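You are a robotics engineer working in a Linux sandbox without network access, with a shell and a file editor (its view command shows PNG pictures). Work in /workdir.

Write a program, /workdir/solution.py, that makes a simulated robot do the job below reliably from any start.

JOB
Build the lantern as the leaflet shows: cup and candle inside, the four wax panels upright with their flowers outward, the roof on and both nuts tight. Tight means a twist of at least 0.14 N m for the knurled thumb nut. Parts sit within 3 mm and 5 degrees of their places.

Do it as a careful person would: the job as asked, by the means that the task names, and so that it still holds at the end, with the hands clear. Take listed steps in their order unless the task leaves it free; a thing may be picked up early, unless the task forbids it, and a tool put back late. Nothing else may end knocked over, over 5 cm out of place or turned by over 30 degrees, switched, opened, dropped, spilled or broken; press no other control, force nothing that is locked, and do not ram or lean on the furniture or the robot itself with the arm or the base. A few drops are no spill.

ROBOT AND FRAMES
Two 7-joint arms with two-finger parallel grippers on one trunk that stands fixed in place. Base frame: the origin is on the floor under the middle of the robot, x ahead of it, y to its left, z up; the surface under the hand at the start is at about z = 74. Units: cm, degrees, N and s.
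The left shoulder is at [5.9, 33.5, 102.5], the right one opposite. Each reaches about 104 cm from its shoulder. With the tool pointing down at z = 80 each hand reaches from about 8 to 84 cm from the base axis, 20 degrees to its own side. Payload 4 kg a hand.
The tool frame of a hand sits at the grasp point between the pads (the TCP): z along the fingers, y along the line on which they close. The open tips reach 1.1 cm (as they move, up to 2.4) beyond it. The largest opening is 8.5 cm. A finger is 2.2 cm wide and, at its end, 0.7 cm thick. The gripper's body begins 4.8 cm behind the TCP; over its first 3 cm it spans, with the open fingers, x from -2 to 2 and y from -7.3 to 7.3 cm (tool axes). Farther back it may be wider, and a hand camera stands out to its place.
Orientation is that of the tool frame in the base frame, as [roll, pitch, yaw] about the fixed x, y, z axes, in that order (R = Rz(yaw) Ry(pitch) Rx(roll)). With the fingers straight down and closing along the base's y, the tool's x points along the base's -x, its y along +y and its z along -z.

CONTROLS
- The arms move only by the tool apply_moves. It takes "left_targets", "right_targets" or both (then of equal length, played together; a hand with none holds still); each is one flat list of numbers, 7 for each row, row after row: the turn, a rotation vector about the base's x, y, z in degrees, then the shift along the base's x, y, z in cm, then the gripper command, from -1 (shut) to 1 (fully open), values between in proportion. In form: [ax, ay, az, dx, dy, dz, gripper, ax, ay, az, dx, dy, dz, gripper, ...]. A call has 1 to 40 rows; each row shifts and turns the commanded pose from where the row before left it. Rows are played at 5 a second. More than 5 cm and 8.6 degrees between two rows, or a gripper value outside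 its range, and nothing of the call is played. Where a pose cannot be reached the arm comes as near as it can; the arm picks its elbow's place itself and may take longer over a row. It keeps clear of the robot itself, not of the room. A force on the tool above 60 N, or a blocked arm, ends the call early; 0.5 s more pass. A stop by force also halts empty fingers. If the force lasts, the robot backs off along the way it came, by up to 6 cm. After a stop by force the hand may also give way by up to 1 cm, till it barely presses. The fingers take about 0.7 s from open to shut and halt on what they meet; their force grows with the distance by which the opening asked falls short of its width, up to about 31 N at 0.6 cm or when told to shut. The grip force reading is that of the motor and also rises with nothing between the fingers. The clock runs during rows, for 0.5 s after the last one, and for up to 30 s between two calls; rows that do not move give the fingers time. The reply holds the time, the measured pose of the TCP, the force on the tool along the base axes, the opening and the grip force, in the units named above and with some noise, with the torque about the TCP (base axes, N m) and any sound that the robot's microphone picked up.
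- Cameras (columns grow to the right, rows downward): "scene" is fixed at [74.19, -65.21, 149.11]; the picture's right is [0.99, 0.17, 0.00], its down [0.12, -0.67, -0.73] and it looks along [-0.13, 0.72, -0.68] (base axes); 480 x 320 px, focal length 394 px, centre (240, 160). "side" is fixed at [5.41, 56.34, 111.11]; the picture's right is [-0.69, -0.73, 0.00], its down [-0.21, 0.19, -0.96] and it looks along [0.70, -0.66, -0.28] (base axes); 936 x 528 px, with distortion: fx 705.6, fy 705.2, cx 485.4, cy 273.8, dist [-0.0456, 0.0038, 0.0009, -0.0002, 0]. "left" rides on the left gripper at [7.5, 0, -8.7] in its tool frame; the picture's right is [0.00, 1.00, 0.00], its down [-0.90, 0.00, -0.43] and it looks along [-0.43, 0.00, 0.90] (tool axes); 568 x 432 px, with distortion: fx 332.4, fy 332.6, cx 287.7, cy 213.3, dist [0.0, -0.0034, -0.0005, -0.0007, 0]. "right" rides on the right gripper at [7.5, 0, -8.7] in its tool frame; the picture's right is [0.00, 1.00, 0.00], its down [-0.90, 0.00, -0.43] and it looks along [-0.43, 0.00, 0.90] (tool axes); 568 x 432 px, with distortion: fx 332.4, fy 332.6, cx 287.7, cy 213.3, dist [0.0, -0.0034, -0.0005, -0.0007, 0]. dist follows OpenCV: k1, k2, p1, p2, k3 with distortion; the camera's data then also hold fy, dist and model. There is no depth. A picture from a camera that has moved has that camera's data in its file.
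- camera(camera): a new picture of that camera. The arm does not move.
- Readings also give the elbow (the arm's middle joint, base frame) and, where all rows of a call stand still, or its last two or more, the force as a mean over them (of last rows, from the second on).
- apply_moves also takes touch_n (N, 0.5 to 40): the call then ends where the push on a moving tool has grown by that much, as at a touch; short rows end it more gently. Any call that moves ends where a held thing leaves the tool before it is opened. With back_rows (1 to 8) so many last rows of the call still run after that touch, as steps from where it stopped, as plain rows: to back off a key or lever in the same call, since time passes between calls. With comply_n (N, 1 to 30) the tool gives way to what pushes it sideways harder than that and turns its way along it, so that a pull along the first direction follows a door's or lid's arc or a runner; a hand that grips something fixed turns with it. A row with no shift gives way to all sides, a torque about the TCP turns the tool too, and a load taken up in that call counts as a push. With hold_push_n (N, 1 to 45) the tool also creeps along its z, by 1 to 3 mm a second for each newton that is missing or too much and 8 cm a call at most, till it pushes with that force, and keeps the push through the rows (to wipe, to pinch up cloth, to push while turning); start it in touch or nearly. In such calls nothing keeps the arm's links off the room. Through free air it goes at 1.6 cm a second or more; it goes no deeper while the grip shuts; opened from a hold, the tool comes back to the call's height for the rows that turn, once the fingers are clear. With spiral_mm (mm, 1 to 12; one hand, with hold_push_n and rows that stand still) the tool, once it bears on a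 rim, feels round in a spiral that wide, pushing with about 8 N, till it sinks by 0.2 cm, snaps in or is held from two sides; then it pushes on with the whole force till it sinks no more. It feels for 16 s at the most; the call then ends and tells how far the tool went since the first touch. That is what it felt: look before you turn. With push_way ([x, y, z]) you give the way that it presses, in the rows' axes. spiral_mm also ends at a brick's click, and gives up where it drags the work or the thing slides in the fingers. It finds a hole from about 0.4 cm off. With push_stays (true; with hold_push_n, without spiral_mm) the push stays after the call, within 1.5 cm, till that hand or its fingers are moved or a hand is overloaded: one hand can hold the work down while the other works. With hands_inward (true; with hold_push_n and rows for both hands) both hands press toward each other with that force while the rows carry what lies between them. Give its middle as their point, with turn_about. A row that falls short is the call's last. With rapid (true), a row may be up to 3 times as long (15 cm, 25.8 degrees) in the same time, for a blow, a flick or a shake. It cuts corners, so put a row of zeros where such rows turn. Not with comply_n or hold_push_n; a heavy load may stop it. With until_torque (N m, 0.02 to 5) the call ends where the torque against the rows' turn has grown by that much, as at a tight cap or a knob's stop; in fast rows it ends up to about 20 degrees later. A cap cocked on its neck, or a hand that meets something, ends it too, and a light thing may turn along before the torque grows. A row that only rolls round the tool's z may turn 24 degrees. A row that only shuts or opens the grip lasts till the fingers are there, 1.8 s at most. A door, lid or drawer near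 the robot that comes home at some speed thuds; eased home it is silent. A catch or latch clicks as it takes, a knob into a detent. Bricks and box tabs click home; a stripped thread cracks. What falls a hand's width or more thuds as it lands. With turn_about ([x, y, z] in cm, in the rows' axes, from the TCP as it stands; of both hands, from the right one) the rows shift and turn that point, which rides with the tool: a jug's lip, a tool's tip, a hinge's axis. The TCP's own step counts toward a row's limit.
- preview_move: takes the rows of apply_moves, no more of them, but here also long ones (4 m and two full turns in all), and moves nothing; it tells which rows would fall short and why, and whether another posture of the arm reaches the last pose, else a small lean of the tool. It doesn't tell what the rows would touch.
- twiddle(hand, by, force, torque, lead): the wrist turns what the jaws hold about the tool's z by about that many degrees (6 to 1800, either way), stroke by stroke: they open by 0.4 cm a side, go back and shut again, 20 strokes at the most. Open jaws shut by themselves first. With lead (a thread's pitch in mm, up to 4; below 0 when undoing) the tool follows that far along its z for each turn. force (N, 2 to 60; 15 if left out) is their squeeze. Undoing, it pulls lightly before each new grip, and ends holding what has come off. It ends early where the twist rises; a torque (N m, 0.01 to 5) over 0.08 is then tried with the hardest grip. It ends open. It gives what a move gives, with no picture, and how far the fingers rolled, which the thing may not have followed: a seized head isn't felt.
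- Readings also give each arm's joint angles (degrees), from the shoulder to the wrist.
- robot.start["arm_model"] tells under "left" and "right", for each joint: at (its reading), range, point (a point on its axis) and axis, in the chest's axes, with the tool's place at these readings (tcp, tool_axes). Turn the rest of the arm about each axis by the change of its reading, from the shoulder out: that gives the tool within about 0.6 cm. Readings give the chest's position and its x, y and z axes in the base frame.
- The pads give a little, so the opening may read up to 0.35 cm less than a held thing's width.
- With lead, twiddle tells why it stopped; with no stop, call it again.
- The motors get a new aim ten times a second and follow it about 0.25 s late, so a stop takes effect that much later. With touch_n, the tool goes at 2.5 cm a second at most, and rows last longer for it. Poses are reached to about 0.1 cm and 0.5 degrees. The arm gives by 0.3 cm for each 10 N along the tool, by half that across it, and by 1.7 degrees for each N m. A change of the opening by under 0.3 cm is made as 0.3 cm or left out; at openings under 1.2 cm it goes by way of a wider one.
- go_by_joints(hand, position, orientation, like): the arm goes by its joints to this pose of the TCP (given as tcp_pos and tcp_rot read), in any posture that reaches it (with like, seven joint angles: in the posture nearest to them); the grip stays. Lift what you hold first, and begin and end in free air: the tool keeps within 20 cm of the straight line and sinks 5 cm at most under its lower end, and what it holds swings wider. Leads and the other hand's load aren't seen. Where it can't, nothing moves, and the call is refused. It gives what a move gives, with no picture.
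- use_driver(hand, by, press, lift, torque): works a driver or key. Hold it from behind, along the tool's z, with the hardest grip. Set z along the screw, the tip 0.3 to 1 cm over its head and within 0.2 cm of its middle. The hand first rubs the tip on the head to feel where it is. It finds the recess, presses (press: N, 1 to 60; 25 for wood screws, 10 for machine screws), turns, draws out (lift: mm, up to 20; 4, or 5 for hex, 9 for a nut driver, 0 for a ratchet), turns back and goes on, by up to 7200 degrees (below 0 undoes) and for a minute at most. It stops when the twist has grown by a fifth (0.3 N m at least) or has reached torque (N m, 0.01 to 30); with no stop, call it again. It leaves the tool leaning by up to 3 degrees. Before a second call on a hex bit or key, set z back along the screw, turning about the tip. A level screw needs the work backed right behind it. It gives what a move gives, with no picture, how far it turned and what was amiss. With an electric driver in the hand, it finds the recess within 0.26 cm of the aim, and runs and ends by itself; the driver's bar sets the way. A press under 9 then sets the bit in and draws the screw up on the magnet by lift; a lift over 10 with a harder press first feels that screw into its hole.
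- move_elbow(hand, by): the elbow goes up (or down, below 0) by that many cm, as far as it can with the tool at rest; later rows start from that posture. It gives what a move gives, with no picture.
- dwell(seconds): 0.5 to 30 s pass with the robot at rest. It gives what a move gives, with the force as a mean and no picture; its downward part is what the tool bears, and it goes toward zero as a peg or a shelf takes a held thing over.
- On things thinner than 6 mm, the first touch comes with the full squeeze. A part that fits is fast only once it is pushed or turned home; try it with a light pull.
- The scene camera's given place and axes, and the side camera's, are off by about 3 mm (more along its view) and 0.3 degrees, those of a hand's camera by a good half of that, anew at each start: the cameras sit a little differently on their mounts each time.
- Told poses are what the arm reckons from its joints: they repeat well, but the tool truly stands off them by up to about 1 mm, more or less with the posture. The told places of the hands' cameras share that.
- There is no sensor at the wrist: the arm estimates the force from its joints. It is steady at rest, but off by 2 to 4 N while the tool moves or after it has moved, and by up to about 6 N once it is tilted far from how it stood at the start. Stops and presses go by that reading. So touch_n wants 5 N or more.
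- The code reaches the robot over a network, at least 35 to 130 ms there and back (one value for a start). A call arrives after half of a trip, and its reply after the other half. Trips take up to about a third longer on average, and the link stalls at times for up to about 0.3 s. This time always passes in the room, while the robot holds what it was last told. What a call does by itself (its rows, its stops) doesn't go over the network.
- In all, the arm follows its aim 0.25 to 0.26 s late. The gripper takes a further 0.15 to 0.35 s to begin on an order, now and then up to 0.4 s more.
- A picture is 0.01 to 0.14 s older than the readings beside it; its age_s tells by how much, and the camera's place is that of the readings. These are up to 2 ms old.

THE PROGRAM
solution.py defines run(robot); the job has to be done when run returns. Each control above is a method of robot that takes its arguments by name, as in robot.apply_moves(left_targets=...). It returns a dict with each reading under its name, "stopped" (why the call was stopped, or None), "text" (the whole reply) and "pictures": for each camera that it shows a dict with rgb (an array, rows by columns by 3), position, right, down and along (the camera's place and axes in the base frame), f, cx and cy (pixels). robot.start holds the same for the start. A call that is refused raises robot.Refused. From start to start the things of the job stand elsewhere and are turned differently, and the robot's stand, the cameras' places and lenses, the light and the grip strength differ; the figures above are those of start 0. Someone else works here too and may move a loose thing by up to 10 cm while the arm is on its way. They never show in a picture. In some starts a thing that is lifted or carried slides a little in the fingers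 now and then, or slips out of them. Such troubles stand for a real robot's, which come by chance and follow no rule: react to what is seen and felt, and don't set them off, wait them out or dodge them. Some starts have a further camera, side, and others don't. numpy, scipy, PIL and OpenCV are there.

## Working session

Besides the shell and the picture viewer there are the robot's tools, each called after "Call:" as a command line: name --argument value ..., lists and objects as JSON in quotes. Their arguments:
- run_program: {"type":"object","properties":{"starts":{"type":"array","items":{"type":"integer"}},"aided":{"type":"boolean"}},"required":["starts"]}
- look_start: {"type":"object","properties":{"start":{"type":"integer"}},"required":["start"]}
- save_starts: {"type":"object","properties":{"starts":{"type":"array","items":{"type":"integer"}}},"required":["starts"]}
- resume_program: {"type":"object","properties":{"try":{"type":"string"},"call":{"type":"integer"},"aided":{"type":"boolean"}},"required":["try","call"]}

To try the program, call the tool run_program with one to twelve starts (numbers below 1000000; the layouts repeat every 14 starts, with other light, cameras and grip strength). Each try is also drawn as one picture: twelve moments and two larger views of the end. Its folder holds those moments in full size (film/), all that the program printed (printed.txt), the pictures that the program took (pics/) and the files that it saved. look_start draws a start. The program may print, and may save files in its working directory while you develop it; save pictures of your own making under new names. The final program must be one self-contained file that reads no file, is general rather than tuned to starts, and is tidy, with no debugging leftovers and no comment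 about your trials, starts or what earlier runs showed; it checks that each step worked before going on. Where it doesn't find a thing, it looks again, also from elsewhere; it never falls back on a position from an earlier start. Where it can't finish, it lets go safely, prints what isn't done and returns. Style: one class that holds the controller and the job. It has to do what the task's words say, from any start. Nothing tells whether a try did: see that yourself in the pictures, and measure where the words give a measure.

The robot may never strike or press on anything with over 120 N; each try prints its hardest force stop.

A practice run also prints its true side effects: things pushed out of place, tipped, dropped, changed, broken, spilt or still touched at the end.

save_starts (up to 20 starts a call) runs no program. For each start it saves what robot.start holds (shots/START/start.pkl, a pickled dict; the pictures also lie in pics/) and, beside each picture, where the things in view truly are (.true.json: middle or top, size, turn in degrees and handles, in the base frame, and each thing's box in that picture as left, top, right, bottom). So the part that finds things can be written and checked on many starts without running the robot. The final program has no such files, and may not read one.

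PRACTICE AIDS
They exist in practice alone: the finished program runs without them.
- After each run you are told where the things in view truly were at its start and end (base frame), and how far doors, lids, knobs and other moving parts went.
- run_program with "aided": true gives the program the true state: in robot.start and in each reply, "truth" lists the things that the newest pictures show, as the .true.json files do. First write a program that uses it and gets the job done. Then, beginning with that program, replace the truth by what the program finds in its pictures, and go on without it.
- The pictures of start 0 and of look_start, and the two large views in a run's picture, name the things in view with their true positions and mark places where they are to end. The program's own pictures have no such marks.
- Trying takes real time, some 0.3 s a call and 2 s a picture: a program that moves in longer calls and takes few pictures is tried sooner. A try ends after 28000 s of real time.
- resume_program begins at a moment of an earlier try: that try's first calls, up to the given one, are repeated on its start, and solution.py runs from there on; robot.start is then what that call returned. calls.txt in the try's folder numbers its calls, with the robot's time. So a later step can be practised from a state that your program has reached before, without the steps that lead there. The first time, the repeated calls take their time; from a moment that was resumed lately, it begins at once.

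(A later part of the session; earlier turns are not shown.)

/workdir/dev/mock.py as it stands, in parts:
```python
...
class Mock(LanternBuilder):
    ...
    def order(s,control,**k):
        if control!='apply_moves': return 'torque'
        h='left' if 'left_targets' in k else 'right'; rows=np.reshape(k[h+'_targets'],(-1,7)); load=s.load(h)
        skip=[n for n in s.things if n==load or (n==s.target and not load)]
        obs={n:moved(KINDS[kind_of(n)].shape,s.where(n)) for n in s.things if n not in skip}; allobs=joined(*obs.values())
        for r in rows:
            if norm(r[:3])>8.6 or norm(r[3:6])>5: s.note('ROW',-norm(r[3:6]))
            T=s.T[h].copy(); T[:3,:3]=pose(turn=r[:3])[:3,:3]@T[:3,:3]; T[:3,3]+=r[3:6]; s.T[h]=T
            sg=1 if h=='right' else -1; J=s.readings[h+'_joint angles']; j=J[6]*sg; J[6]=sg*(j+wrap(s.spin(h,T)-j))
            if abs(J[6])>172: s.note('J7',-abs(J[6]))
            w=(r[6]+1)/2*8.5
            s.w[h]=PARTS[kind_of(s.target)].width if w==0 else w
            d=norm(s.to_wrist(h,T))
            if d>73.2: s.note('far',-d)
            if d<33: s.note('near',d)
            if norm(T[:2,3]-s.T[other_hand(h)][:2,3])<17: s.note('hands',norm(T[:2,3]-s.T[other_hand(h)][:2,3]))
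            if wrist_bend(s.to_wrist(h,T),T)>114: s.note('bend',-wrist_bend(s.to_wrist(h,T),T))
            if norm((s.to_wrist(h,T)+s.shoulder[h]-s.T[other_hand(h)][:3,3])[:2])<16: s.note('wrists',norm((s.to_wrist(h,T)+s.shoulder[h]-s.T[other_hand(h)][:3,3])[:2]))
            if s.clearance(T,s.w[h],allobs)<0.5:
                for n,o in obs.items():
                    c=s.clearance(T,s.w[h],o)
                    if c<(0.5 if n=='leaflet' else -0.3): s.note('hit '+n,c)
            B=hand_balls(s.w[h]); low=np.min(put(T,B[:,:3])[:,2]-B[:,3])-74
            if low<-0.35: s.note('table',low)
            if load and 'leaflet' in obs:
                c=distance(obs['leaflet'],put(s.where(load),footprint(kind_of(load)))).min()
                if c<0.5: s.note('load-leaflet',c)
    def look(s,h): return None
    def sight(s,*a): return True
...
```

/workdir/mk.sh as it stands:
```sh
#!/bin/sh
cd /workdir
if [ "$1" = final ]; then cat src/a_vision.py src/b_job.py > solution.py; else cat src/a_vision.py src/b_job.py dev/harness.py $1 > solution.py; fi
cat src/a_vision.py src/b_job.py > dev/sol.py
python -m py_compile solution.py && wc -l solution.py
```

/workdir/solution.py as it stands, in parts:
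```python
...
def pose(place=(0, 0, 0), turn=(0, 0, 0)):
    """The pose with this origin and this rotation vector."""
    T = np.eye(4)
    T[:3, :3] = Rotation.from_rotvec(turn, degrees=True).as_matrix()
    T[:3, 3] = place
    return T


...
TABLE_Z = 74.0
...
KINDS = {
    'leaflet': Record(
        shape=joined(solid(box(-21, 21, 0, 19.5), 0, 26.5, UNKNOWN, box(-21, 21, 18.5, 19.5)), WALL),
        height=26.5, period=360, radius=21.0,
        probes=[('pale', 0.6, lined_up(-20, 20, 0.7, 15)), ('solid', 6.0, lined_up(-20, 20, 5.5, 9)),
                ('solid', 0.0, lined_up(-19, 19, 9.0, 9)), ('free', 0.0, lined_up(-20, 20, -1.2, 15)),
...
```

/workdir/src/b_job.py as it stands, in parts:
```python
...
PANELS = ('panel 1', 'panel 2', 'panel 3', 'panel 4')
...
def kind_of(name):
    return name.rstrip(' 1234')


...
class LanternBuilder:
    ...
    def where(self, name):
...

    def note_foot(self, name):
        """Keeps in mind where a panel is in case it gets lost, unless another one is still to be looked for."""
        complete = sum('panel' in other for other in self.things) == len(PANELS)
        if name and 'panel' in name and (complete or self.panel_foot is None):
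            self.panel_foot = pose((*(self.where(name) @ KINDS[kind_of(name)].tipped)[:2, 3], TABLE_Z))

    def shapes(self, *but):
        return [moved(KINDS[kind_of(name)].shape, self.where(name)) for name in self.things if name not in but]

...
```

```bash
cd /workdir && for s in 4 6 8; do echo == $s; n=$(grep -n -m1 "> find_fallen" runs/046_start$s/log.txt | cut -d: -f1); sed -n "$n,$((n+32))p" runs/046_start$s/log.txt | grep -E "VIEW|fit" | sed -e 's/  */ /g' -e 's/cup[^ ]* [^ ]* [^ ]* candle[^ ]* [^ ]* [^ ]*//' -e 's/roof.*block/block/' | cut -c1-260 | awk '/VIEW/{if(!v++)print; else print $1,$2,$3; next} $5>0.3||$4>0.3{print}' ; done
```

```text
== 4
 #73 VIEW 21 frame[63.1, 10.3, 79.0]y128  panel[46.4, 14.0, 78.2]y-48 panel[50.0, 17.3, 78.2]y-48 panel[53.3, 20.3, 78.2]y-48t6 panel[57.8, 16.3, 79.4]y-49t18 block[51.8, 18.9, 75.0]y-48 leaflet[91.1, 24.5, 87.3]y-43
#75 VIEW 22
#77 VIEW 23
 fit toppled panel sup 0.59 n 204 d [0.07 0.48 1.39] r [13.23 -6.09 9.5 ] -> <[55.63 15.27 75.39] y38.7 t14.5>
 fit toppled panel sup 0.21 n 266 d [ 0.31 -0.39 1.16] r [ 11.4 -5.49 -22.73] -> <[58.28 12.3 75.16] y41.9 t12.6>
 fit toppled panel sup 0.66 n 171 d [0.08 0.08 0.91] r [ 16.16 -10.3 9.09] -> <[55.64 14.87 74.91] y130.3 t19.1>
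 fit toppled panel sup 0.22 n 261 d [-0.03 -0.21 1.04] r [ 10.91 -15.75 -18.49] -> <[57.93 12.48 75.04] y135.3 t19.1>
 fit toppled panel sup 0.06 n 327 d [-0.26 -0.15 0.14] r [ 4.99 -3.93 1.48] -> <[57.11 15.54 76.14] y86.6 t6.4>
 fit toppled panel sup 0.13 n 267 d [-0.35 -0.62 -1.23] r [ -2.3 -17.41 10.97] -> <[58.21 12.07 74.77] y27.2 t17.5>
 fit toppled panel sup 0.07 n 307 d [-0.05 -0.13 0.01] r [ 3.89 -2.04 1.02] -> <[57.32 15.56 76.01] y176.0 t4.4>
 fit toppled panel sup 0.06 n 301 d [ 0.54 -0.14 -0.12] r [13.14 6.61 0.05] -> <[59.1 12.55 75.88] y104.7 t14.7>
 fit toppled panel sup 0.58 n 190 d [-0.07 -0.08 -0.01] r [ 1.17 10.49 5.72] -> <[56.1 14.71 75.29] y38.6 t14.4>
 fit toppled panel sup 0.06 n 174 d [-0.15 0.25 -0.22] r [9.96 9.55 6.72] -> <[58.42 12.94 75.08] y-158.0 t29.4>
 fit toppled panel sup 0.63 n 168 d [-0.2 -0.31 -0.46] r [4.57 6.28 5.38] -> <[55.97 14.48 74.84] y130.2 t19.3>
 fit toppled panel sup 0.07 n 165 d [0.32 0.02 0.23] r [ 9.97 -0.32 3.02] -> <[58.89 12.71 75.53] y-76.8 t20.1>
 fit toppled panel sup 0.28 n 188 d [-0.08 1.04 0.41] r [ 13.37 -0.06 -17.21] -> <[50.98 35.93 79.21] y54.9 t42.3>
 fit toppled panel sup 0.17 n 305 d [ 0.04 -0.41 -0.61] r [ 9.68 -0.47 2.02] -> <[58. 14.38 78.19] y155.3 t51.7>
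 fit toppled panel sup 0.29 n 177 d [-0.09 1.13 -0.2 ] r [ 11.96 7.07 -14.63] -> <[50.98 36.02 78.6 ] y141.0 t47.8>
 fit toppled panel sup 0.18 n 301 d [ 0.22 -0.34 -0.24] r [ 4.28 -1.99 -0.27] -> <[58.18 14.45 78.56] y-105.2 t53.9>
 fit toppled panel sup 0.04 n 326 d [ 0.33 -0.25 -0.37] r [-6.69 -2.25 1.88] -> <[58. 15.44 79.23] y-60.6 t79.7>
 fit toppled panel sup 0.06 n 235 d [ 0.31 -0.75 -0.26] r [ 0.21 -1.51 4.91] -> <[56.47 17.95 79.34] y13.7 t84.5>
 fit toppled panel sup 0.04 n 323 d [ 0.32 -0.12 -0.52] r [-1.82 1.52 7.69] -> <[57.98 15.57 79.08] y52.7 t86.0>
 fit toppled panel sup 0.12 n 208 d [ 0.31 0.39 -0.49] r [ 0.68 -2.9 3.54] -> <[56.47 19.08 79.11] y103.5 t83.0>
== 6
 #65 VIEW 22 frame[59.8, 3.0, 79.0]y-142  panel[46.4, 7.8, 78.2]y-37 panel[49.3, 11.7, 78.2]y-37 panel[52.2, 15.5, 78.2]y-37 panel[55.7, 6.3, 78.6]y-44t38 block[50.7, 13.6, 75.0]y-37 leaflet[78.9, 19.3, 87.3]y-45
#67 VIEW 23
#69 VIEW 24
 fit toppled panel sup 0.00 n 0 d [ 0.44 -0.28 0.04] r [ 0.26 -0.2 3.58] -> <[46.7 10.08 74.04] y143.6 t0.3>
 fit toppled panel sup 0.06 n 69 d [-0.71 -0.73 -0.16] r [-0.22 0.71 -1.78] -> <[50.94 7.52 73.84] y-21.8 t0.7>
 fit toppled panel sup 0.00 n 2 d [ 0.68 -0.47 0.77] r [ 5.85 -3.27 4.31] -> <[46.94 9.88 74.77] y-125.7 t6.7>
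 fit toppled panel sup 0.06 n 68 d [-0.74 -0.47 -0.17] r [-0.75 0.58 -1.79] -> <[50.91 7.79 73.83] y68.2 t0.9>
 fit toppled panel sup 0.03 n 138 d [ 0.61 -0.28 -0.1 ] r [-0.2 -1.56 -0.16] -> <[46.87 10.08 75.9 ] y139.8 t1.6>
 fit toppled panel sup 0.03 n 105 d [-0.32 0.37 -0.34] r [ 1.79 -3.4 0.91] -> <[51.03 8.63 75.66] y0.9 t3.8>
 fit toppled panel sup 0.08 n 24 d [ 0.73 -0.47 -0.01] r [ 0.02 -0.1 2.18] -> <[46.99 9.89 75.99] y-127.8 t0.1>
 fit toppled panel sup 0.03 n 109 d [-0.36 -0.58 0.14] r [ 4.88 -0.12 0.57] -> <[50.99 7.67 76.14] y90.6 t4.9>
 fit toppled panel sup 0.15 n 20 d [ 0.1 -0.84 0.26] r [4.84 3.23 2.2 ] -> <[45.76 9.51 75.56] y142.9 t25.6>
 fit toppled panel sup 0.04 n 75 d [-0.05 0.4 0.08] r [ 3.25 -7.47 -1.22] -> <[51.3 8.65 75.38] y179.7 t13.0>
 fit toppled panel sup 0.00 n 5 d [ 0.73 -0.82 -0.66] r [ 7.56 -8.2 3.33] -> <[46.38 9.53 74.64] y-126.5 t21.2>
 fit toppled panel sup 0.05 n 65 d [-0.1 0.04 0.15] r [ 0.38 -0.44 0.14] -> <[51.25 8.3 75.45] y-89.9 t19.6>
 fit toppled panel sup 0.02 n 156 d [0.15 0.14 0.03] r [-1.99 -1.52 3.35] -> <[50.31 30.6 78.83] y86.1 t54.9>
 fit toppled panel sup 0.14 n 254 d [ 0.36 -0.16 -0.5 ] r [0.29 0.42 1.47] -> <[54.72 9.6 78.3 ] y-18.3 t53.5>
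 fit toppled panel sup 0.03 n 163 d [-0.1 0.15 0.09] r [ 0.27 -1.95 1.84] -> <[50.05 30.6 78.89] y176.8 t52.6>
 fit toppled panel sup 0.14 n 248 d [ 0.4 0.18 -0.2 ] r [-0.71 2.73 1.33] -> <[54.76 9.93 78.6 ] y71.4 t55.4>
 fit toppled panel sup 0.08 n 234 d [ 0.26 -0.48 -0.43] r [ 1.69 -0.3 3.48] -> <[53.12 7.77 79.17] y-1.4 t86.5>
 fit toppled panel sup 0.21 n 148 d [-0.16 -0.07 -1.91] r [13.06 8.85 4.41] -> <[49.39 30.39 77.69] y128.0 t70.4>
 fit toppled panel sup 0.16 n 216 d [-0. -1.03 -0.35] r [2.11 1.17 7.51] -> <[52.86 7.22 79.25] y67.5 t88.0>
 fit toppled panel sup 0.17 n 147 d [-0.69 0.29 -1.09] r [2.01 0.68 5.86] -> <[48.87 30.74 78.51] y-134.2 t84.1>
== 8
 #80 VIEW 24 frame[57.7, 0.9, 79.0]y82  panel[49.1, 7.9, 75.0]y44t77 panel[48.5, 19.4, 78.2]y-43 panel[51.8, 22.9, 78.2]y-43 panel[55.1, 26.4, 78.2]y-43 block[50.2, 21.2, 75.0]y-43 leaflet[88.8, 24.3, 87.3]y-48
#82 VIEW 25
#84 VIEW 26
 fit toppled panel sup 0.39 n 302 d [-0.36 0.27 1.06] r [-0.67 12.68 -3.39] -> <[49.15 7.81 75.06] y-142.7 t12.7>
 fit toppled panel sup 0.42 n 330 d [ 1.64 -1.86 1.29] r [-2.06 11.52 2.22] -> <[49.05 8.08 75.29] y37.7 t11.7>
 fit toppled panel sup 0.91 n 327 d [-0.32 0.28 0.62] r [-8.66 -8.84 3.7 ] -> <[49.19 7.81 74.62] y-46.4 t12.4>
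 fit toppled panel sup 0.32 n 290 d [-0.37 0.12 -0.08] r [-8.83 -8.02 8.77] -> <[47.04 10.06 73.92] y133.7 t11.9>
 fit toppled panel sup 0.46 n 315 d [ 0.15 -0.27 -0.56] r [-2.12 11.69 -2.88] -> <[49.06 8.17 75.44] y-142.4 t11.9>
 fit toppled panel sup 0.30 n 338 d [-0.42 -0.89 -1.36] r [ -6.66 -9.57 -16.18] -> <[46.39 5.14 74.64] y-46.3 t11.6>
 fit toppled panel sup 0.91 n 327 d [ 0.28 -0.62 -1.38] r [-8.64 -8.84 3.71] -> <[49.19 7.81 74.62] y-46.4 t12.4>
 fit toppled panel sup 0.22 n 396 d [-0.25 0.01 0.42] r [ 10.99 11.13 -15.58] -> <[46.56 6.05 76.42] y44.1 t15.6>
 fit toppled panel sup 0.91 n 327 d [-0.02 -0.32 -0.68] r [6.19 4.47 3.86] -> <[49.19 7.81 74.62] y-46.4 t12.4>
 fit toppled panel sup 0.32 n 333 d [-0.66 -0.53 -0.66] r [ 5.4 6.25 -16.23] -> <[46.45 5.21 74.64] y-46.4 t11.8>
 fit toppled panel sup 0.36 n 332 d [-0.4 0.13 -0.03] r [14.37 6.68 6.99] -> <[48.81 8.27 75.27] y46.4 t7.0>
 fit toppled panel sup 0.24 n 365 d [-0.67 -0.45 -1.3 ] r [ -5.79 -6.73 -16.54] -> <[46.44 5.29 74. ] y43.4 t28.8>
 fit toppled panel sup 0.54 n 345 d [ 0.53 -0.87 -3.73] r [23.87 22.18 3.21] -> <[49.14 7.87 75.07] y133.7 t20.4>
 fit toppled panel sup 0.30 n 198 d [0.42 1.58 0.27] r [29.5 -2.14 -8.35] -> <[43.93 28.61 79.07] y62.0 t30.2>
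 fit toppled panel sup 0.32 n 366 d [ 0.58 -0.2 -2.08] r [2.33 7.74 3.32] -> <[49.19 8.54 76.72] y-136.4 t46.3>
 fit toppled panel sup 0.21 n 205 d [-0.47 0.64 0.01] r [12.94 11.03 -4.54] -> <[43.04 27.68 78.81] y146.2 t49.8>
 fit toppled panel sup 0.09 n 353 d [ 0.05 -0.22 -0.41] r [-1.72 -1.29 5.19] -> <[48.06 10.02 79.19] y66.8 t87.8>
 fit toppled panel sup 0.02 n 324 d [ 0.52 -0.27 -0.18] r [-3.48 -4.55 2.84] -> <[52.13 8.47 79.42] y-77.0 t89.0>
 fit toppled panel sup 0.09 n 340 d [-0.16 -0.12 -0.12] r [-2.77 -6.65 7.65] -> <[47.85 10.12 79.48] y-172.2 t89.2>
 fit toppled panel sup 0.09 n 364 d [-0.4 -0.42 -0.35] r [1.43 6.2 6.41] -> <[51.21 8.32 79.25] y-93.6 t79.7>
```

```bash
cd /workdir && python - <<'EOF'
b=open('src/b_job.py').read()
def rep(s,old,new):
    assert s.count(old)==1,(s.count(old),old); return s.replace(old,new)
old=b[b.index("    def note_foot("):b.index("    def shapes(")]
b=rep(b,old,'''    def note_foot(self, name):
        """Keeps in mind where a panel is in case it gets lost, unless another one is astray already."""
        if name and 'panel' in name:
            if self.panel_foot is None or all(each in self.things or each in name for each in PANELS):
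                self.panel_foot = pose((*(self.where(name) @ KINDS[kind_of(name)].tipped)[:2, 3], TABLE_Z))

''')
open('src/b_job.py','w').write(b)
EOF
./mk.sh final && awk 'length>120{print FILENAME": "FNR}' solution.py; python -m pyflakes solution.py 2>&1 | head; python - <<'EOF'
import ast,re
s=open('/workdir/solution.py').read(); t=ast.parse(s)
names=set()
for n in ast.walk(t):
    if isinstance(n,(ast.FunctionDef,ast.ClassDef)): names.add(n.name)
    if isinstance(n,ast.alias): names.add(n.asname or n.name)
for n in t.body:
    if isinstance(n,ast.Assign):
        for x in ast.walk(n.targets[0]):
            if isinstance(x,ast.Name): names.add(x.id)
print([n for n in names if len(re.findall(r'\b'+re.escape(n)+r'\b',s))<2])
EOF
cd dev && sed -i "s/if control!='apply_moves': return 'torque'/if control!='apply_moves': return 'torque'/" mock.py && sed -n 60,100p mock.py
```

```text
1675 solution.py
python3.13: No module named pyflakes
['__init__', 'run']
    def survey(s):
        s.target='survey'; s.park_both()
        for hand,places in LOOKOUTS[0].items():
            s.park(other_hand(hand)); s.set_fingers(hand,FULL_OPENING)
            for reach,angle,lean in places:
                s.travel(hand,downward((*(s.shoulder[hand]+reach*toward(angle))[:2],HIGH),angle,lean),HIGH)
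    def calibrate(s,h): s.target='cal'; s.look_around(h,s.where('frame')); s.calibrated.add(h)
    def park(s,h):
        if norm(s.tool(h)[:3,3]-s.home[h][:3,3])>1: s.travel(h,s.home[h])
    def pick(s,h,name,grip):
        s.target=name; s.log.append(f'{name}:{h[0]}'); super().pick(h,name,grip)
    def set_down(s,h,goal,lift):
        s.log.append(f'->{goal[:2,3].round()}l{lift:.0f}'); super().set_down(h,goal,lift)
    def seat(s,h,carrier,seat):
        super().seat(h,carrier,seat); s.log.append(f's{s.strain(h,s.T[h]):.0f}')
    def find_holes(s,h):
        if np.random.rand()<.5: s.record('roof',s.where('roof')@pose(turn=90*UP),h)
    def tighten(s,h): return True
    def step(s):
        names=s.next_parts()
        if ways:=[w for n in names if n in s.things for w in s.ways_to_fit(n)]: s.install(*cheapest(ways)[1:])
        elif names[0] in PANELS: s.pass_on(names[0])
        else: s.fetch(names[0])
    def job(s,event=None):
        s.survey(); s.ready_frame(); k=0
        while s.next_parts():
            if event: event(s)
            s.step(); k+=1
            if k>25: raise Trouble('loop')
        s.park_both()
def nudge(b,name,rng,far=10):
    for _ in range(200):
        d=rng.uniform(3,far)*toward(rng.uniform(0,360)); T=pose(d)@b.where(name)@pose(turn=rng.uniform(-20,20)*UP)
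        pts=put(T,footprint(kind_of(name)) if name!='block' else at_height(square_ring(4.8,9.2,8),0))
        if np.max(pts[:,:2]@b.table[:,:2].T+b.table[:,2])>-1: continue
        if all(b.gaps(o,pts).min()>1.0 for o in b.carried_by(None) if o!=name):
            b.record(name,T); return T
def short(b): return ' '.join(b.log).replace('panel ','p').replace('nut ','n').replace('.','')
if __name__=='__main__':
    rng=np.random.default_rng(0)
    for n in map(int,sys.argv[1:]) if sys.argv[1:] else range(14):
```

```bash
cd /workdir/dev && timeout 500 python mock.py 2>&1 | cut -c1-220
```

```text
Traceback (most recent call last):
  File "/workdir/dev/mock.py", line 102, in <module>
    try: b.job(); r='ok'
         ~~~~~^^
  File "/workdir/dev/mock.py", line 84, in job
    s.survey(); s.ready_frame(); k=0
                ~~~~~~~~~~~~~^^
  File "/workdir/dev/sol.py", line 1554, in ready_frame
    self.place_frame(passing_on=False)
    ~~~~~~~~~~~~~~~~^^^^^^^^^^^^^^^^^^
  File "/workdir/dev/sol.py", line 1549, in place_frame
    self.shift('frame', lambda: self.leading_to(serves, self.ways_to_move('frame', worth)))
    ~~~~~~~~~~^^^^^^^^^^^^^^^^^^^^^^^^^^^^^^^^^^^^^^^^^^^^^^^^^^^^^^^^^^^^^^^^^^^^^^^^^^^^^
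  File "/workdir/dev/sol.py", line 1453, in shift
    self.set_down(hand, goal, lift)
    ~~~~~~~~~~~~~^^^^^^^^^^^^^^^^^^
  File "/workdir/dev/mock.py", line 72, in set_down
    s.log.append(f'->{goal[:2,3].round()}l{lift:.0f}'); super().set_down(h,goal,lift)
                                                        ~~~~~~~~~~~~~~~~^^^^^^^^^^^^^
  File "/workdir/dev/sol.py", line 1439, in set_down
    self.travel(hand, raised(end, lift), end[2, 3] + lift)
    ~~~~~~~~~~~^^^^^^^^^^^^^^^^^^^^^^^^^^^^^^^^^^^^^^^^^^^
  File "/workdir/dev/sol.py", line 866, in travel
    self.play(hand, self.rows(hand, straight(start, up, 2.5), across, straight(over, goal, 2.5)) + self.still(hand))
    ~~~~~~~~~^^^^^^^^^^^^^^^^^^^^^^^^^^^^^^^^^^^^^^^^^^^^^^^^^^^^^^^^^^^^^^^^^^^^^^^^^^^^^^^^^^^^^^^^^^^^^^^^^^^^^^^
  File "/workdir/dev/sol.py", line 831, in play
    if name and ('left the tool' in stopped or self.opening(hand) < PARTS[kind_of(name)].width - 0.35):
                 ^^^^^^^^^^^^^^^^^^^^^^^^^^
TypeError: argument of type 'NoneType' is not iterable
```

```bash
cd /workdir/dev && python - <<'EOF'
s=open('mock.py').read()
s=s.replace("    def look(s,h): return None","        return ''\n    def look(s,h): return None")
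open('mock.py','w').write(s)
EOF
timeout 500 python mock.py 2>&1 | cut -c1-220
```

```text
0 ok 2.0 frame:l ->[61  7]l2 cup:r s1 candle:r s1 p1:l s0 p4:l s0 p2:l s0 p3:l s1 roof:r ->[ 70 -15]l2 roof:r s2 n1:l s0 n2:r ->[67 -7]l2 n2:r s0 {}
1 ok 2.0 frame:l ->[58  0]l2 cup:r s0 candle:r ->[ 69 -13]l2 candle:r s0 p1:l s0 p2:r s0 p3:l s1 p4:l s0 roof:r ->[ 69 -13]l3 roof:r s0 n2:l s0 n1:r ->[ 71 -20]l2 n1:r s1 {}
2 ok 1.7 cup:l s0 candle:r s0 p1:l s0 p2:l s0 p3:l s0 p4:l s1 roof:r ->[68 -9]l2 roof:r s0 n1:l s0 n2:l ->[65  6]l2 n2:l s0 {}
3 ok 1.9 frame:r ->[59  0]l2 cup:r s0 candle:l ->[68  8]l2 candle:l s0 p1:l s0 p2:l s0 p3:l s1 p4:l s0 roof:r ->[ 70 -14]l2 roof:r s0 n2:l s0 n1:l s1 {}
4 ok 2.0 frame:l ->[63 10]l2 cup:r ->[60 -5]l2 cup:l s0 candle:r ->[61 -4]l2 candle:l s0 p1:l s0 p2:l s0 p3:l s2 p4:l s0 roof:r ->[58 -7]l2 roof:l s0 n2:l s0 n1:r ->[58 -8]l2 n1:l s1 {}
5 ok 1.0 cup:r ->[ 70 -16]l2 cup:r s0 candle:r ->[ 69 -12]l2 candle:r s0 p2:l s0 p1:l s0 p3:r s0 p4:r s0 roof:r s0 n1:r s0 n2:r s1 {}
6 ok 0.8 cup:r s0 candle:r s0 p1:l s0 p2:l s0 p3:l s0 p4:l s0 roof:r ->[ 69 -12]l2 roof:r s0 n2:r s0 n1:r s2 {}
7 ok 1.6 frame:l ->[66 13]l2 cup:l s0 candle:l s0 p4:l s0 p1:l s0 p2:l s0 p3:l s2 roof:r ->[59 -4]l3 roof:l s0 n1:l ->[72 24]l2 n1:l s0 n2:r ->[64 -1]l2 n2:l s0 {}
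8 ok 1.5 frame:l ->[58  1]l2 cup:l s0 candle:r s0 p2:l s0 p1:l s0 p3:l s0 p4:l s0 roof:r ->[ 70 -14]l2 roof:r s0 n1:l s0 n2:l s1 {}
9 ok 2.0 frame:r ->[44 -7]l2 cup:r s0 candle:l s0 p1:l s0 p2:r s0 p3:l s0 p4:l s0 roof:r ->[ 70 -15]l2 roof:r s0 n1:r s0 n2:r s0 {}
10 ok 1.4 frame:l ->[65 12]l2 cup:l s0 candle:r ->[59 -7]l2 candle:l s0 p1:l s0 p2:l s0 p3:l s2 p4:l s0 roof:r ->[60 -5]l2 roof:l s0 n1:l s0 n2:r ->[64  0]l2 n2:l s2 {}
11 ok 1.2 frame:l ->[61  4]l2 cup:r ->[ 69 -15]l2 cup:r s0 candle:r s0 p3:l s0 p4:r s0 p1:l s0 p2:l s1 roof:r s1 n2:r s0 n1:l s0 {}
12 ok 1.5 frame:l ->[61  4]l2 cup:r ->[ 72 -24]l2 cup:r s0 candle:l s0 p1:l s0 p2:l s0 p3:l s0 p4:l s1 roof:l ->[70 16]l2 roof:l s0 n1:r s0 n2:r ->[57 -9]l2 n2:l s0 {}
13 ok 1.0 cup:r ->[67 -7]l2 cup:r s0 candle:r s0 p1:r s0 p2:r s0 p3:r s0 p4:r s0 roof:r s0 n2:l s0 n1:l ->[61  4]l2 n1:r s0 {}
```

```bash
cd /workdir && ./mk.sh final && cp solution.py dev/final_v11.py && cp src/a_vision.py dev/a_v11.py && cp src/b_job.py dev/b_v11.py && md5sum solution.py
```

```text
1675 solution.py
12c0f9e9ce9ff0a7fdacacb42452c242  solution.py
```

Call:
run_program --starts '[328,329,330,331,332,333,334,335,336,337,338,339]'

```text
start 328: the program ran to its end; ended at 791 s after 267 calls; force stops 0; side effects: none; picture: runs/047_start328/film.png
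truly, at the start (base frame, cm): lantern frame middle [59.8, 3.0, 79.0], turned -142.0 degrees; candle cup middle [70.6, -33.9, 75.1], turned 144.0 degrees; votive candle middle [55.1, -9.6, 76.7], turned 21.0 degrees; flower wax panel middle [46.4, 7.8, 78.2], turned -37.0 degrees; flower wax panel middle [49.3, 11.7, 78.2], turned -37.0 degrees; flower wax panel middle [52.2, 15.5, 78.2], turned -37.0 degrees; flower wax panel middle [55.0, 19.4, 78.2], turned -37.0 degrees; lantern roof middle [74.1, -11.3, 76.3], turned -90.0 degrees; knurled thumb nut middle [52.6, -15.1, 74.8], turned -120.0 degrees; knurled thumb nut middle [66.5, -23.7, 74.8], turned -75.0 degrees; slotted panel block middle [50.7, 13.6, 75.0], turned -37.0 degrees; lantern leaflet middle [78.9, 19.3, 87.3], turned -45.0 degrees
truly, at the end (base frame, cm): lantern frame middle [59.9, 3.0, 79.0], turned -141.0 degrees; candle cup middle [59.9, 3.1, 76.0], turned -177.0 degrees; votive candle middle [60.0, 3.1, 77.8], turned 30.0 degrees; flower wax panel middle [56.5, 0.3, 79.0], turned -51.0 degrees; flower wax panel middle [62.6, -0.4, 79.0], turned 39.0 degrees; flower wax panel middle [57.2, 6.5, 79.0], turned -141.0 degrees; flower wax panel middle [63.3, 5.7, 79.0], turned 129.0 degrees; lantern roof middle [59.9, 3.0, 85.0], turned -141.0 degrees; knurled thumb nut middle [60.6, 9.5, 83.8], turned -119.0 degrees; knurled thumb nut middle [59.2, -3.4, 83.8], turned -78.0 degrees; slotted panel block middle [50.7, 13.6, 75.0], turned -37.0 degrees; lantern leaflet middle [78.9, 19.3, 87.3], turned -45.0 degrees
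The lantern is built.

start 329: the program ran to its end; ended at 2553 s after 1041 calls; force stops 0; side effects: none; picture: runs/047_start329/film.png
truly, at the start (base frame, cm): lantern frame middle [73.3, 15.5, 79.0], turned 173.0 degrees; candle cup middle [61.2, -9.4, 75.1], turned 131.0 degrees; votive candle middle [56.1, 6.5, 76.7], turned 137.0 degrees; flower wax panel middle [47.2, 15.6, 78.2], turned -55.0 degrees; flower wax panel middle [51.1, 18.4, 78.2], turned -55.0 degrees; flower wax panel middle [55.1, 21.2, 78.2], turned -55.0 degrees; flower wax panel middle [59.0, 23.9, 78.2], turned -55.0 degrees; lantern roof middle [86.8, -3.5, 76.3], turned -44.0 degrees; knurled thumb nut middle [92.3, 4.7, 74.8], turned -58.0 degrees; knurled thumb nut middle [69.5, -4.5, 74.8], turned 137.0 degrees; slotted panel block middle [53.1, 19.8, 75.0], turned -55.0 degrees
truly, at the end (base frame, cm): lantern frame middle [67.8, 29.8, 79.0], turned -144.0 degrees; candle cup middle [67.8, 29.8, 76.0], turned -147.0 degrees; votive candle middle [67.8, 29.9, 77.8], turned -156.0 degrees; flower wax panel middle [71.3, 32.3, 79.0], turned 126.0 degrees; flower wax panel middle [65.2, 33.4, 79.0], turned -144.0 degrees; flower wax panel middle [70.3, 26.2, 79.0], turned 37.0 degrees; flower wax panel middle [64.3, 27.1, 79.0], turned -54.0 degrees; lantern roof middle [67.9, 29.8, 85.0], turned 36.0 degrees; knurled thumb nut middle [68.8, 36.2, 83.8], turned -75.0 degrees; knurled thumb nut middle [66.8, 23.3, 83.8], turned 112.0 degrees; slotted panel block middle [53.0, 19.8, 75.0], turned -55.0 degrees
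Setback: the panel 3 slipped out of the fingers.
Setback: something is in the way of the roof.
Setback: the nut 1 slipped out of the fingers.
Setback: the nut 1 slipped out of the fingers.
Setback: the upturned nut 2 slipped out of the fingers.
Setback: the nut 1 slipped out of the fingers.
The lantern is built.

start 330: the program ran to its end; ended at 923 s after 318 calls; force stops 0; side effects: none; picture: runs/047_start330/film.png
truly, at the start (base frame, cm): lantern frame middle [66.2, 1.8, 79.0], turned 83.0 degrees; candle cup middle [41.9, 6.2, 75.1], turned 57.0 degrees; votive candle middle [72.1, -22.9, 76.7], turned -30.0 degrees; flower wax panel middle [45.3, 15.9, 78.2], turned -43.0 degrees; flower wax panel middle [48.5, 19.4, 78.2], turned -43.0 degrees; flower wax panel middle [51.8, 22.9, 78.2], turned -43.0 degrees; flower wax panel middle [55.1, 26.4, 78.2], turned -43.0 degrees; lantern roof middle [84.1, -4.1, 76.3], turned -153.0 degrees; knurled thumb nut middle [71.8, 13.5, 74.8], turned -114.0 degrees; knurled thumb nut middle [60.6, 12.0, 74.8], turned 73.0 degrees; slotted panel block middle [50.2, 21.2, 75.0], turned -43.0 degrees
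truly, at the end (base frame, cm): lantern frame middle [57.4, 1.1, 79.0], turned 79.0 degrees; candle cup middle [57.4, 1.1, 76.0], turned 123.0 degrees; votive candle middle [57.5, 1.0, 77.8], turned -57.0 degrees; flower wax panel middle [56.5, -3.2, 79.0], turned -11.0 degrees; flower wax panel middle [58.2, 5.4, 79.0], turned 169.0 degrees; flower wax panel middle [61.7, 0.2, 79.0], turned 79.0 degrees; flower wax panel middle [53.1, 2.0, 79.0], turned -101.0 degrees; lantern roof middle [57.4, 1.2, 85.0], turned -101.0 degrees; knurled thumb nut middle [53.8, 6.5, 83.8], turned -140.0 degrees; knurled thumb nut middle [61.0, -4.3, 83.8], turned -17.0 degrees; slotted panel block middle [50.2, 21.2, 75.0], turned -43.0 degrees
Setback: the nut 2 slipped out of the fingers.
The lantern is built.

start 331: the program ran to its end; ended at 1151 s after 427 calls; force stops 0; side effects: none; picture: runs/047_start331/film.png
truly, at the start (base frame, cm): lantern frame middle [61.0, -22.5, 79.0], turned -133.0 degrees; candle cup middle [59.9, -6.6, 75.1], turned 62.0 degrees; votive candle middle [63.1, 6.4, 76.7], turned 1.0 degrees; flower wax panel middle [39.1, 11.1, 78.2], turned -73.0 degrees; flower wax panel middle [43.7, 12.5, 78.2], turned -73.0 degrees; flower wax panel middle [48.3, 13.9, 78.2], turned -73.0 degrees; flower wax panel middle [52.9, 15.2, 78.2], turned -73.0 degrees; lantern roof middle [74.9, -14.0, 76.3], turned -110.0 degrees; knurled thumb nut middle [64.9, -0.4, 74.8], turned 128.0 degrees; knurled thumb nut middle [54.4, -3.7, 74.8], turned 168.0 degrees; slotted panel block middle [46.0, 13.2, 75.0], turned -73.0 degrees; lantern leaflet middle [80.1, 18.0, 87.3], turned -39.0 degrees
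truly, at the end (base frame, cm): lantern frame middle [43.4, -6.6, 79.0], turned -132.0 degrees; candle cup middle [43.5, -6.6, 76.0], turned 110.0 degrees; votive candle middle [43.4, -6.6, 77.8], turned -15.0 degrees; flower wax panel middle [40.4, -9.8, 79.0], turned -42.0 degrees; flower wax panel middle [40.1, -3.6, 79.0], turned -132.0 degrees; flower wax panel middle [46.6, -9.5, 79.0], turned 48.0 degrees; flower wax panel middle [46.3, -3.3, 79.0], turned -42.0 degrees; lantern roof middle [43.5, -6.6, 85.0], turned -132.0 degrees; knurled thumb nut middle [43.1, -0.1, 83.8], turned 118.0 degrees; knurled thumb nut middle [43.7, -13.1, 83.8], turned 165.0 degrees; slotted panel block middle [46.0, 13.2, 75.0], turned -73.0 degrees; lantern leaflet middle [80.1, 18.0, 87.3], turned -39.0 degrees
Setback: the panel 1 slipped out of the fingers.
Setback: the toppled panel 4 slipped out of the fingers.
The lantern is built.

start 332: the program ran to its end; ended at 818 s after 285 calls; force stops 0; side effects: none; picture: runs/047_start332/film.png
truly, at the start (base frame, cm): lantern frame middle [69.5, 10.2, 79.0], turned -56.0 degrees; candle cup middle [63.2, -0.3, 75.1], turned 58.0 degrees; votive candle middle [72.3, -19.8, 76.7], turned -61.0 degrees; flower wax panel middle [51.7, 19.2, 78.2], turned -58.0 degrees; flower wax panel middle [55.8, 21.8, 78.2], turned -58.0 degrees; flower wax panel middle [59.8, 24.3, 78.2], turned -58.0 degrees; flower wax panel middle [63.9, 26.9, 78.2], turned -58.0 degrees; lantern roof middle [87.9, -5.8, 76.3], turned -56.0 degrees; knurled thumb nut middle [49.1, 1.6, 74.8], turned -13.0 degrees; knurled thumb nut middle [81.3, 4.2, 74.8], turned -36.0 degrees; slotted panel block middle [57.8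, 23.0, 75.0], turned -58.0 degrees
truly, at the end (base frame, cm): lantern frame middle [63.8, 12.3, 79.0], turned -55.0 degrees; candle cup middle [63.8, 12.2, 76.0], turned 48.0 degrees; votive candle middle [63.9, 12.2, 77.8], turned -86.0 degrees; flower wax panel middle [67.4, 14.8, 79.0], turned 125.0 degrees; flower wax panel middle [61.3, 15.9, 79.0], turned -145.0 degrees; flower wax panel middle [66.4, 8.7, 79.0], turned 35.0 degrees; flower wax panel middle [60.2, 9.8, 79.0], turned -55.0 degrees; lantern roof middle [63.9, 12.3, 85.0], turned -55.0 degrees; knurled thumb nut middle [57.4, 13.4, 83.8], turned -63.0 degrees; knurled thumb nut middle [70.2, 11.2, 83.8], turned -22.0 degrees; slotted panel block middle [57.8, 23.0, 75.0], turned -58.0 degrees
The lantern is built.

start 333: the program ran to its end; ended at 828 s after 295 calls; force stops 0; side effects: none; picture: runs/047_start333/film.png
truly, at the start (base frame, cm): lantern frame middle [67.7, 5.3, 79.0], turned -129.0 degrees; candle cup middle [80.1, -8.3, 75.1], turned 64.0 degrees; votive candle middle [57.6, -13.8, 76.7], turned 85.0 degrees; flower wax panel middle [40.2, -1.7, 78.2], turned -36.0 degrees; flower wax panel middle [43.0, 2.2, 78.2], turned -36.0 degrees; flower wax panel middle [45.9, 6.0, 78.2], turned -36.0 degrees; flower wax panel middle [48.7, 9.9, 78.2], turned -36.0 degrees; lantern roof middle [72.3, -28.7, 76.3], turned -138.0 degrees; knurled thumb nut middle [56.6, -6.3, 74.8], turned 98.0 degrees; knurled thumb nut middle [69.2, -8.1, 74.8], turned -153.0 degrees; slotted panel block middle [44.5, 4.1, 75.0], turned -36.0 degrees; lantern leaflet middle [77.1, 25.7, 87.3], turned -51.0 degrees
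truly, at the end (base frame, cm): lantern frame middle [60.8, 4.1, 79.0], turned -115.0 degrees; candle cup middle [60.8, 4.2, 76.0], turned 85.0 degrees; votive candle middle [60.8, 4.2, 77.8], turned 135.0 degrees; flower wax panel middle [62.7, 8.1, 79.0], turned 155.0 degrees; flower wax panel middle [64.8, 2.3, 79.0], turned 65.0 degrees; flower wax panel middle [59.1, 0.1, 79.0], turned -25.0 degrees; flower wax panel middle [56.9, 5.9, 79.0], turned -115.0 degrees; lantern roof middle [60.9, 4.2, 85.0], turned -115.0 degrees; knurled thumb nut middle [58.6, 10.2, 83.8], turned 152.0 degrees; knurled thumb nut middle [63.1, -2.0, 83.8], turned -86.0 degrees; lantern leaflet middle [77.1, 25.7, 87.3], turned -51.0 degrees; slotted panel block middle [44.5, 4.1, 75.0], turned -36.0 degrees
Setback: the nut 2 slipped out of the fingers.
The lantern is built.

start 334: the program ran to its end; ended at 859 s after 303 calls; force stops 0; side effects: none; picture: runs/047_start334/film.png
truly, at the start (base frame, cm): lantern frame middle [70.5, 1.1, 79.0], turned 30.0 degrees; candle cup middle [86.8, -17.9, 75.1], turned -159.0 degrees; votive candle middle [55.2, -7.3, 76.7], turned -57.0 degrees; flower wax panel middle [50.6, 13.1, 78.2], turned -36.0 degrees; flower wax panel middle [53.4, 17.0, 78.2], turned -36.0 degrees; flower wax panel middle [56.3, 20.8, 78.2], turned -36.0 degrees; flower wax panel middle [59.1, 24.7, 78.2], turned -36.0 degrees; lantern roof middle [90.3, -4.4, 76.3], turned -28.0 degrees; knurled thumb nut middle [56.6, -13.4, 74.8], turned 119.0 degrees; knurled thumb nut middle [71.9, -15.5, 74.8], turned 112.0 degrees; slotted panel block middle [54.8, 18.9, 75.0], turned -36.0 degrees; lantern leaflet middle [81.4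, 30.2, 87.3], turned -51.0 degrees
truly, at the end (base frame, cm): lantern frame middle [60.8, 4.1, 79.0], turned 44.0 degrees; candle cup middle [60.9, 4.2, 76.0], turned -115.0 degrees; votive candle middle [60.9, 4.1, 77.8], turned 2.0 degrees; flower wax panel middle [57.7, 1.1, 79.0], turned -46.0 degrees; flower wax panel middle [63.9, 1.0, 79.0], turned 44.0 degrees; flower wax panel middle [64.0, 7.1, 79.0], turned 134.0 degrees; flower wax panel middle [57.8, 7.3, 79.0], turned -136.0 degrees; lantern roof middle [60.9, 4.1, 85.0], turned -136.0 degrees; knurled thumb nut middle [60.7, -2.4, 83.8], turned 121.0 degrees; knurled thumb nut middle [60.9, 10.7, 83.8], turned 162.0 degrees; slotted panel block middle [54.8, 18.9, 75.0], turned -36.0 degrees; lantern leaflet middle [81.4, 30.2, 87.3], turned -51.0 degrees
The lantern is built.

start 335: the program ran to its end; ended at 780 s after 269 calls; force stops 0; side effects: none; picture: runs/047_start335/film.png
truly, at the start (base frame, cm): lantern frame middle [56.1, -13.9, 79.0], turned 39.0 degrees; candle cup middle [72.4, -7.3, 75.1], turned 3.0 degrees; votive candle middle [61.3, -1.6, 76.7], turned 10.0 degrees; flower wax panel middle [40.0, 3.4, 78.2], turned -56.0 degrees; flower wax panel middle [44.0, 6.0, 78.2], turned -56.0 degrees; flower wax panel middle [48.0, 8.7, 78.2], turned -56.0 degrees; flower wax panel middle [52.0, 11.4, 78.2], turned -56.0 degrees; lantern roof middle [74.1, -21.6, 76.3], turned 131.0 degrees; knurled thumb nut middle [70.9, 12.7, 74.8], turned -162.0 degrees; knurled thumb nut middle [48.6, 25.9, 74.8], turned 2.0 degrees; slotted panel block middle [46.0, 7.4, 75.0], turned -56.0 degrees
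truly, at the end (base frame, cm): lantern frame middle [56.0, -13.9, 79.0], turned 39.0 degrees; candle cup middle [56.1, -13.8, 76.0], turned 41.0 degrees; votive candle middle [56.1, -13.7, 77.8], turned 19.0 degrees; flower wax panel middle [52.6, -16.6, 79.0], turned -52.0 degrees; flower wax panel middle [58.7, -17.3, 79.0], turned 39.0 degrees; flower wax panel middle [53.3, -10.4, 79.0], turned -141.0 degrees; flower wax panel middle [59.5, -11.1, 79.0], turned 129.0 degrees; lantern roof middle [56.1, -13.9, 85.0], turned 39.0 degrees; knurled thumb nut middle [55.3, -20.3, 83.8], turned 155.0 degrees; knurled thumb nut middle [56.8, -7.4, 83.8], turned -57.0 degrees; slotted panel block middle [46.0, 7.4, 75.0], turned -56.0 degrees; lantern leaflet middle [82.6, 24.5, 87.3], turned -50.0 degrees
The lantern is built.

start 336: the program ran to its end; ended at 861 s after 291 calls; force stops 0; side effects: none; picture: runs/047_start336/film.png
truly, at the start (base frame, cm): lantern frame middle [67.8, 8.7, 79.0], turned -160.0 degrees; candle cup middle [64.6, -17.5, 75.1], turned 61.0 degrees; votive candle middle [71.1, -21.2, 76.7], turned -114.0 degrees; flower wax panel middle [51.1, 16.0, 78.2], turned -40.0 degrees; flower wax panel middle [54.1, 19.6, 78.2], turned -40.0 degrees; flower wax panel middle [57.2, 23.3, 78.2], turned -40.0 degrees; flower wax panel middle [60.3, 27.0, 78.2], turned -40.0 degrees; lantern roof middle [83.4, -9.5, 76.3], turned -53.0 degrees; knurled thumb nut middle [59.7, -4.6, 74.8], turned 74.0 degrees; knurled thumb nut middle [79.6, 0.6, 74.8], turned -45.0 degrees; slotted panel block middle [55.7, 21.5, 75.0], turned -40.0 degrees; lantern leaflet middle [80.9, 29.8, 87.3], turned -40.0 degrees
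truly, at the end (base frame, cm): lantern frame middle [60.7, 6.7, 79.0], turned -132.0 degrees; candle cup middle [60.8, 6.8, 76.0], turned 109.0 degrees; votive candle middle [60.8, 6.8, 77.8], turned -85.0 degrees; flower wax panel middle [57.8, 3.4, 79.0], turned -42.0 degrees; flower wax panel middle [63.7, 10.0, 79.0], turned 138.0 degrees; flower wax panel middle [57.5, 9.7, 79.0], turned -132.0 degrees; flower wax panel middle [64.1, 3.8, 79.0], turned 48.0 degrees; lantern roof middle [60.8, 6.7, 85.0], turned -132.0 degrees; knurled thumb nut middle [61.1, 0.2, 83.8], turned 38.0 degrees; knurled thumb nut middle [60.4, 13.2, 83.8], turned -123.0 degrees; slotted panel block middle [55.7, 21.5, 75.0], turned -40.0 degrees; lantern leaflet middle [80.9, 29.8, 87.3], turned -40.0 degrees
The lantern is built.

start 337: the program ran to its end; ended at 846 s after 301 calls; force stops 0; side effects: none; picture: runs/047_start337/film.png
truly, at the start (base frame, cm): lantern frame middle [70.0, 4.1, 79.0], turned 109.0 degrees; candle cup middle [67.8, -17.2, 75.1], turned -165.0 degrees; votive candle middle [73.5, -12.5, 76.7], turned -127.0 degrees; flower wax panel middle [45.8, 6.6, 78.2], turned -37.0 degrees; flower wax panel middle [48.7, 10.5, 78.2], turned -37.0 degrees; flower wax panel middle [51.6, 14.3, 78.2], turned -37.0 degrees; flower wax panel middle [54.5, 18.1, 78.2], turned -37.0 degrees; lantern roof middle [88.5, -16.5, 76.3], turned 117.0 degrees; knurled thumb nut middle [76.2, -20.4, 74.8], turned -16.0 degrees; knurled thumb nut middle [51.5, -10.4, 74.8], turned -89.0 degrees; slotted panel block middle [50.2, 12.4, 75.0], turned -37.0 degrees
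truly, at the end (base frame, cm): lantern frame middle [57.9, -1.5, 79.0], turned 135.0 degrees; candle cup middle [57.9, -1.5, 76.0], turned -135.0 degrees; votive candle middle [58.0, -1.4, 77.8], turned -97.0 degrees; flower wax panel middle [54.8, -4.7, 79.0], turned -45.0 degrees; flower wax panel middle [61.0, -4.5, 79.0], turned 45.0 degrees; flower wax panel middle [54.7, 1.6, 79.0], turned -134.0 degrees; flower wax panel middle [61.0, 1.6, 79.0], turned 135.0 degrees; lantern roof middle [57.9, -1.5, 85.0], turned 135.0 degrees; knurled thumb nut middle [64.4, -1.5, 83.8], turned 4.0 degrees; knurled thumb nut middle [51.4, -1.6, 83.8], turned -147.0 degrees; slotted panel block middle [50.1, 12.4, 75.0], turned -37.0 degrees
Setback: the nut 1 is no longer where it was.
The lantern is built.

start 338: the program ran to its end; ended at 937 s after 336 calls; force stops 0; side effects: none; picture: runs/047_start338/film.png
truly, at the start (base frame, cm): lantern frame middle [56.0, 0.9, 79.0], turned 135.0 degrees; candle cup middle [62.3, 18.0, 75.1], turned 93.0 degrees; votive candle middle [54.0, -15.1, 76.7], turned 150.0 degrees; flower wax panel middle [39.8, 2.4, 78.2], turned -39.0 degrees; flower wax panel middle [42.8, 6.2, 78.2], turned -39.0 degrees; flower wax panel middle [45.8, 9.9, 78.2], turned -39.0 degrees; flower wax panel middle [48.8, 13.7, 78.2], turned -39.0 degrees; lantern roof middle [70.8, -4.2, 76.3], turned -139.0 degrees; knurled thumb nut middle [59.5, 26.9, 74.8], turned 136.0 degrees; knurled thumb nut middle [65.1, 5.2, 74.8], turned 59.0 degrees; slotted panel block middle [44.3, 8.0, 75.0], turned -39.0 degrees
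truly, at the end (base frame, cm): lantern frame middle [56.0, 0.9, 79.0], turned 136.0 degrees; candle cup middle [56.1, 0.9, 76.0], turned 63.0 degrees; votive candle middle [56.0, 1.0, 77.8], turned -180.0 degrees; flower wax panel middle [52.9, 4.0, 79.0], turned -134.0 degrees; flower wax panel middle [59.1, 4.1, 79.0], turned 136.0 degrees; flower wax panel middle [59.1, -2.2, 79.0], turned 46.0 degrees; flower wax panel middle [52.9, -2.2, 79.0], turned -44.0 degrees; lantern roof middle [55.9, 0.9, 85.0], turned 136.0 degrees; knurled thumb nut middle [49.5, 0.8, 83.8], turned 66.0 degrees; knurled thumb nut middle [62.5, 1.0, 83.8], turned -23.0 degrees; slotted panel block middle [44.3, 8.1, 75.0], turned -39.0 degrees
Setback: the panel 3 slipped out of the fingers.
Setback: the panel 3 slipped out of the fingers.
The lantern is built.

start 339: the program ran to its end; ended at 1685 s after 695 calls; force stops 0; side effects: none; picture: runs/047_start339/film.png
truly, at the start (base frame, cm): lantern frame middle [60.0, 0.0, 79.0], turned -58.0 degrees; candle cup middle [71.6, -29.1, 75.1], turned -77.0 degrees; votive candle middle [71.2, 5.1, 76.7], turned 126.0 degrees; flower wax panel middle [49.4, 10.0, 78.2], turned -28.0 degrees; flower wax panel middle [51.7, 14.3, 78.2], turned -28.0 degrees; flower wax panel middle [53.9, 18.5, 78.2], turned -28.0 degrees; flower wax panel middle [56.2, 22.8, 78.2], turned -28.0 degrees; lantern roof middle [79.3, -13.1, 76.3], turned 161.0 degrees; knurled thumb nut middle [34.5, 4.5, 74.8], turned 148.0 degrees; knurled thumb nut middle [46.3, -6.6, 74.8], turned -38.0 degrees; slotted panel block middle [52.8, 16.4, 75.0], turned -28.0 degrees; lantern leaflet middle [84.0, 20.3, 87.3], turned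 -50.0 degrees
truly, at the end (base frame, cm): lantern frame middle [56.9, -2.0, 79.0], turned -58.0 degrees; candle cup middle [57.0, -2.0, 76.0], turned -45.0 degrees; votive candle middle [57.0, -2.1, 77.8], turned 83.0 degrees; flower wax panel middle [53.2, -4.4, 79.0], turned -58.0 degrees; flower wax panel middle [59.2, -5.8, 79.0], turned 32.0 degrees; flower wax panel middle [60.7, 0.3, 79.0], turned 122.0 degrees; flower wax panel middle [54.6, 1.7, 79.0], turned -148.0 degrees; lantern roof middle [57.0, -2.0, 85.0], turned 122.0 degrees; knurled thumb nut middle [63.3, -3.5, 83.8], turned -36.0 degrees; knurled thumb nut middle [50.6, -0.6, 83.8], turned 24.0 degrees; slotted panel block middle [52.8, 16.4, 75.0], turned -28.0 degrees; lantern leaflet middle [84.0, 20.3, 87.3], turned -50.0 degrees
Setback: the panel 2 slipped out of the fingers.
Setback: the panel 2 slipped out of the fingers.
Setback: there is no way to put the toppled panel 2 where it is needed.
Setback: the toppled panel 2 slipped out of the fingers.
Setback: the panel 2 slipped out of the fingers.
Setback: the nut 2 slipped out of the fingers.
Setback: the nut 2 slipped out of the fingers.
The lantern is built.
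```

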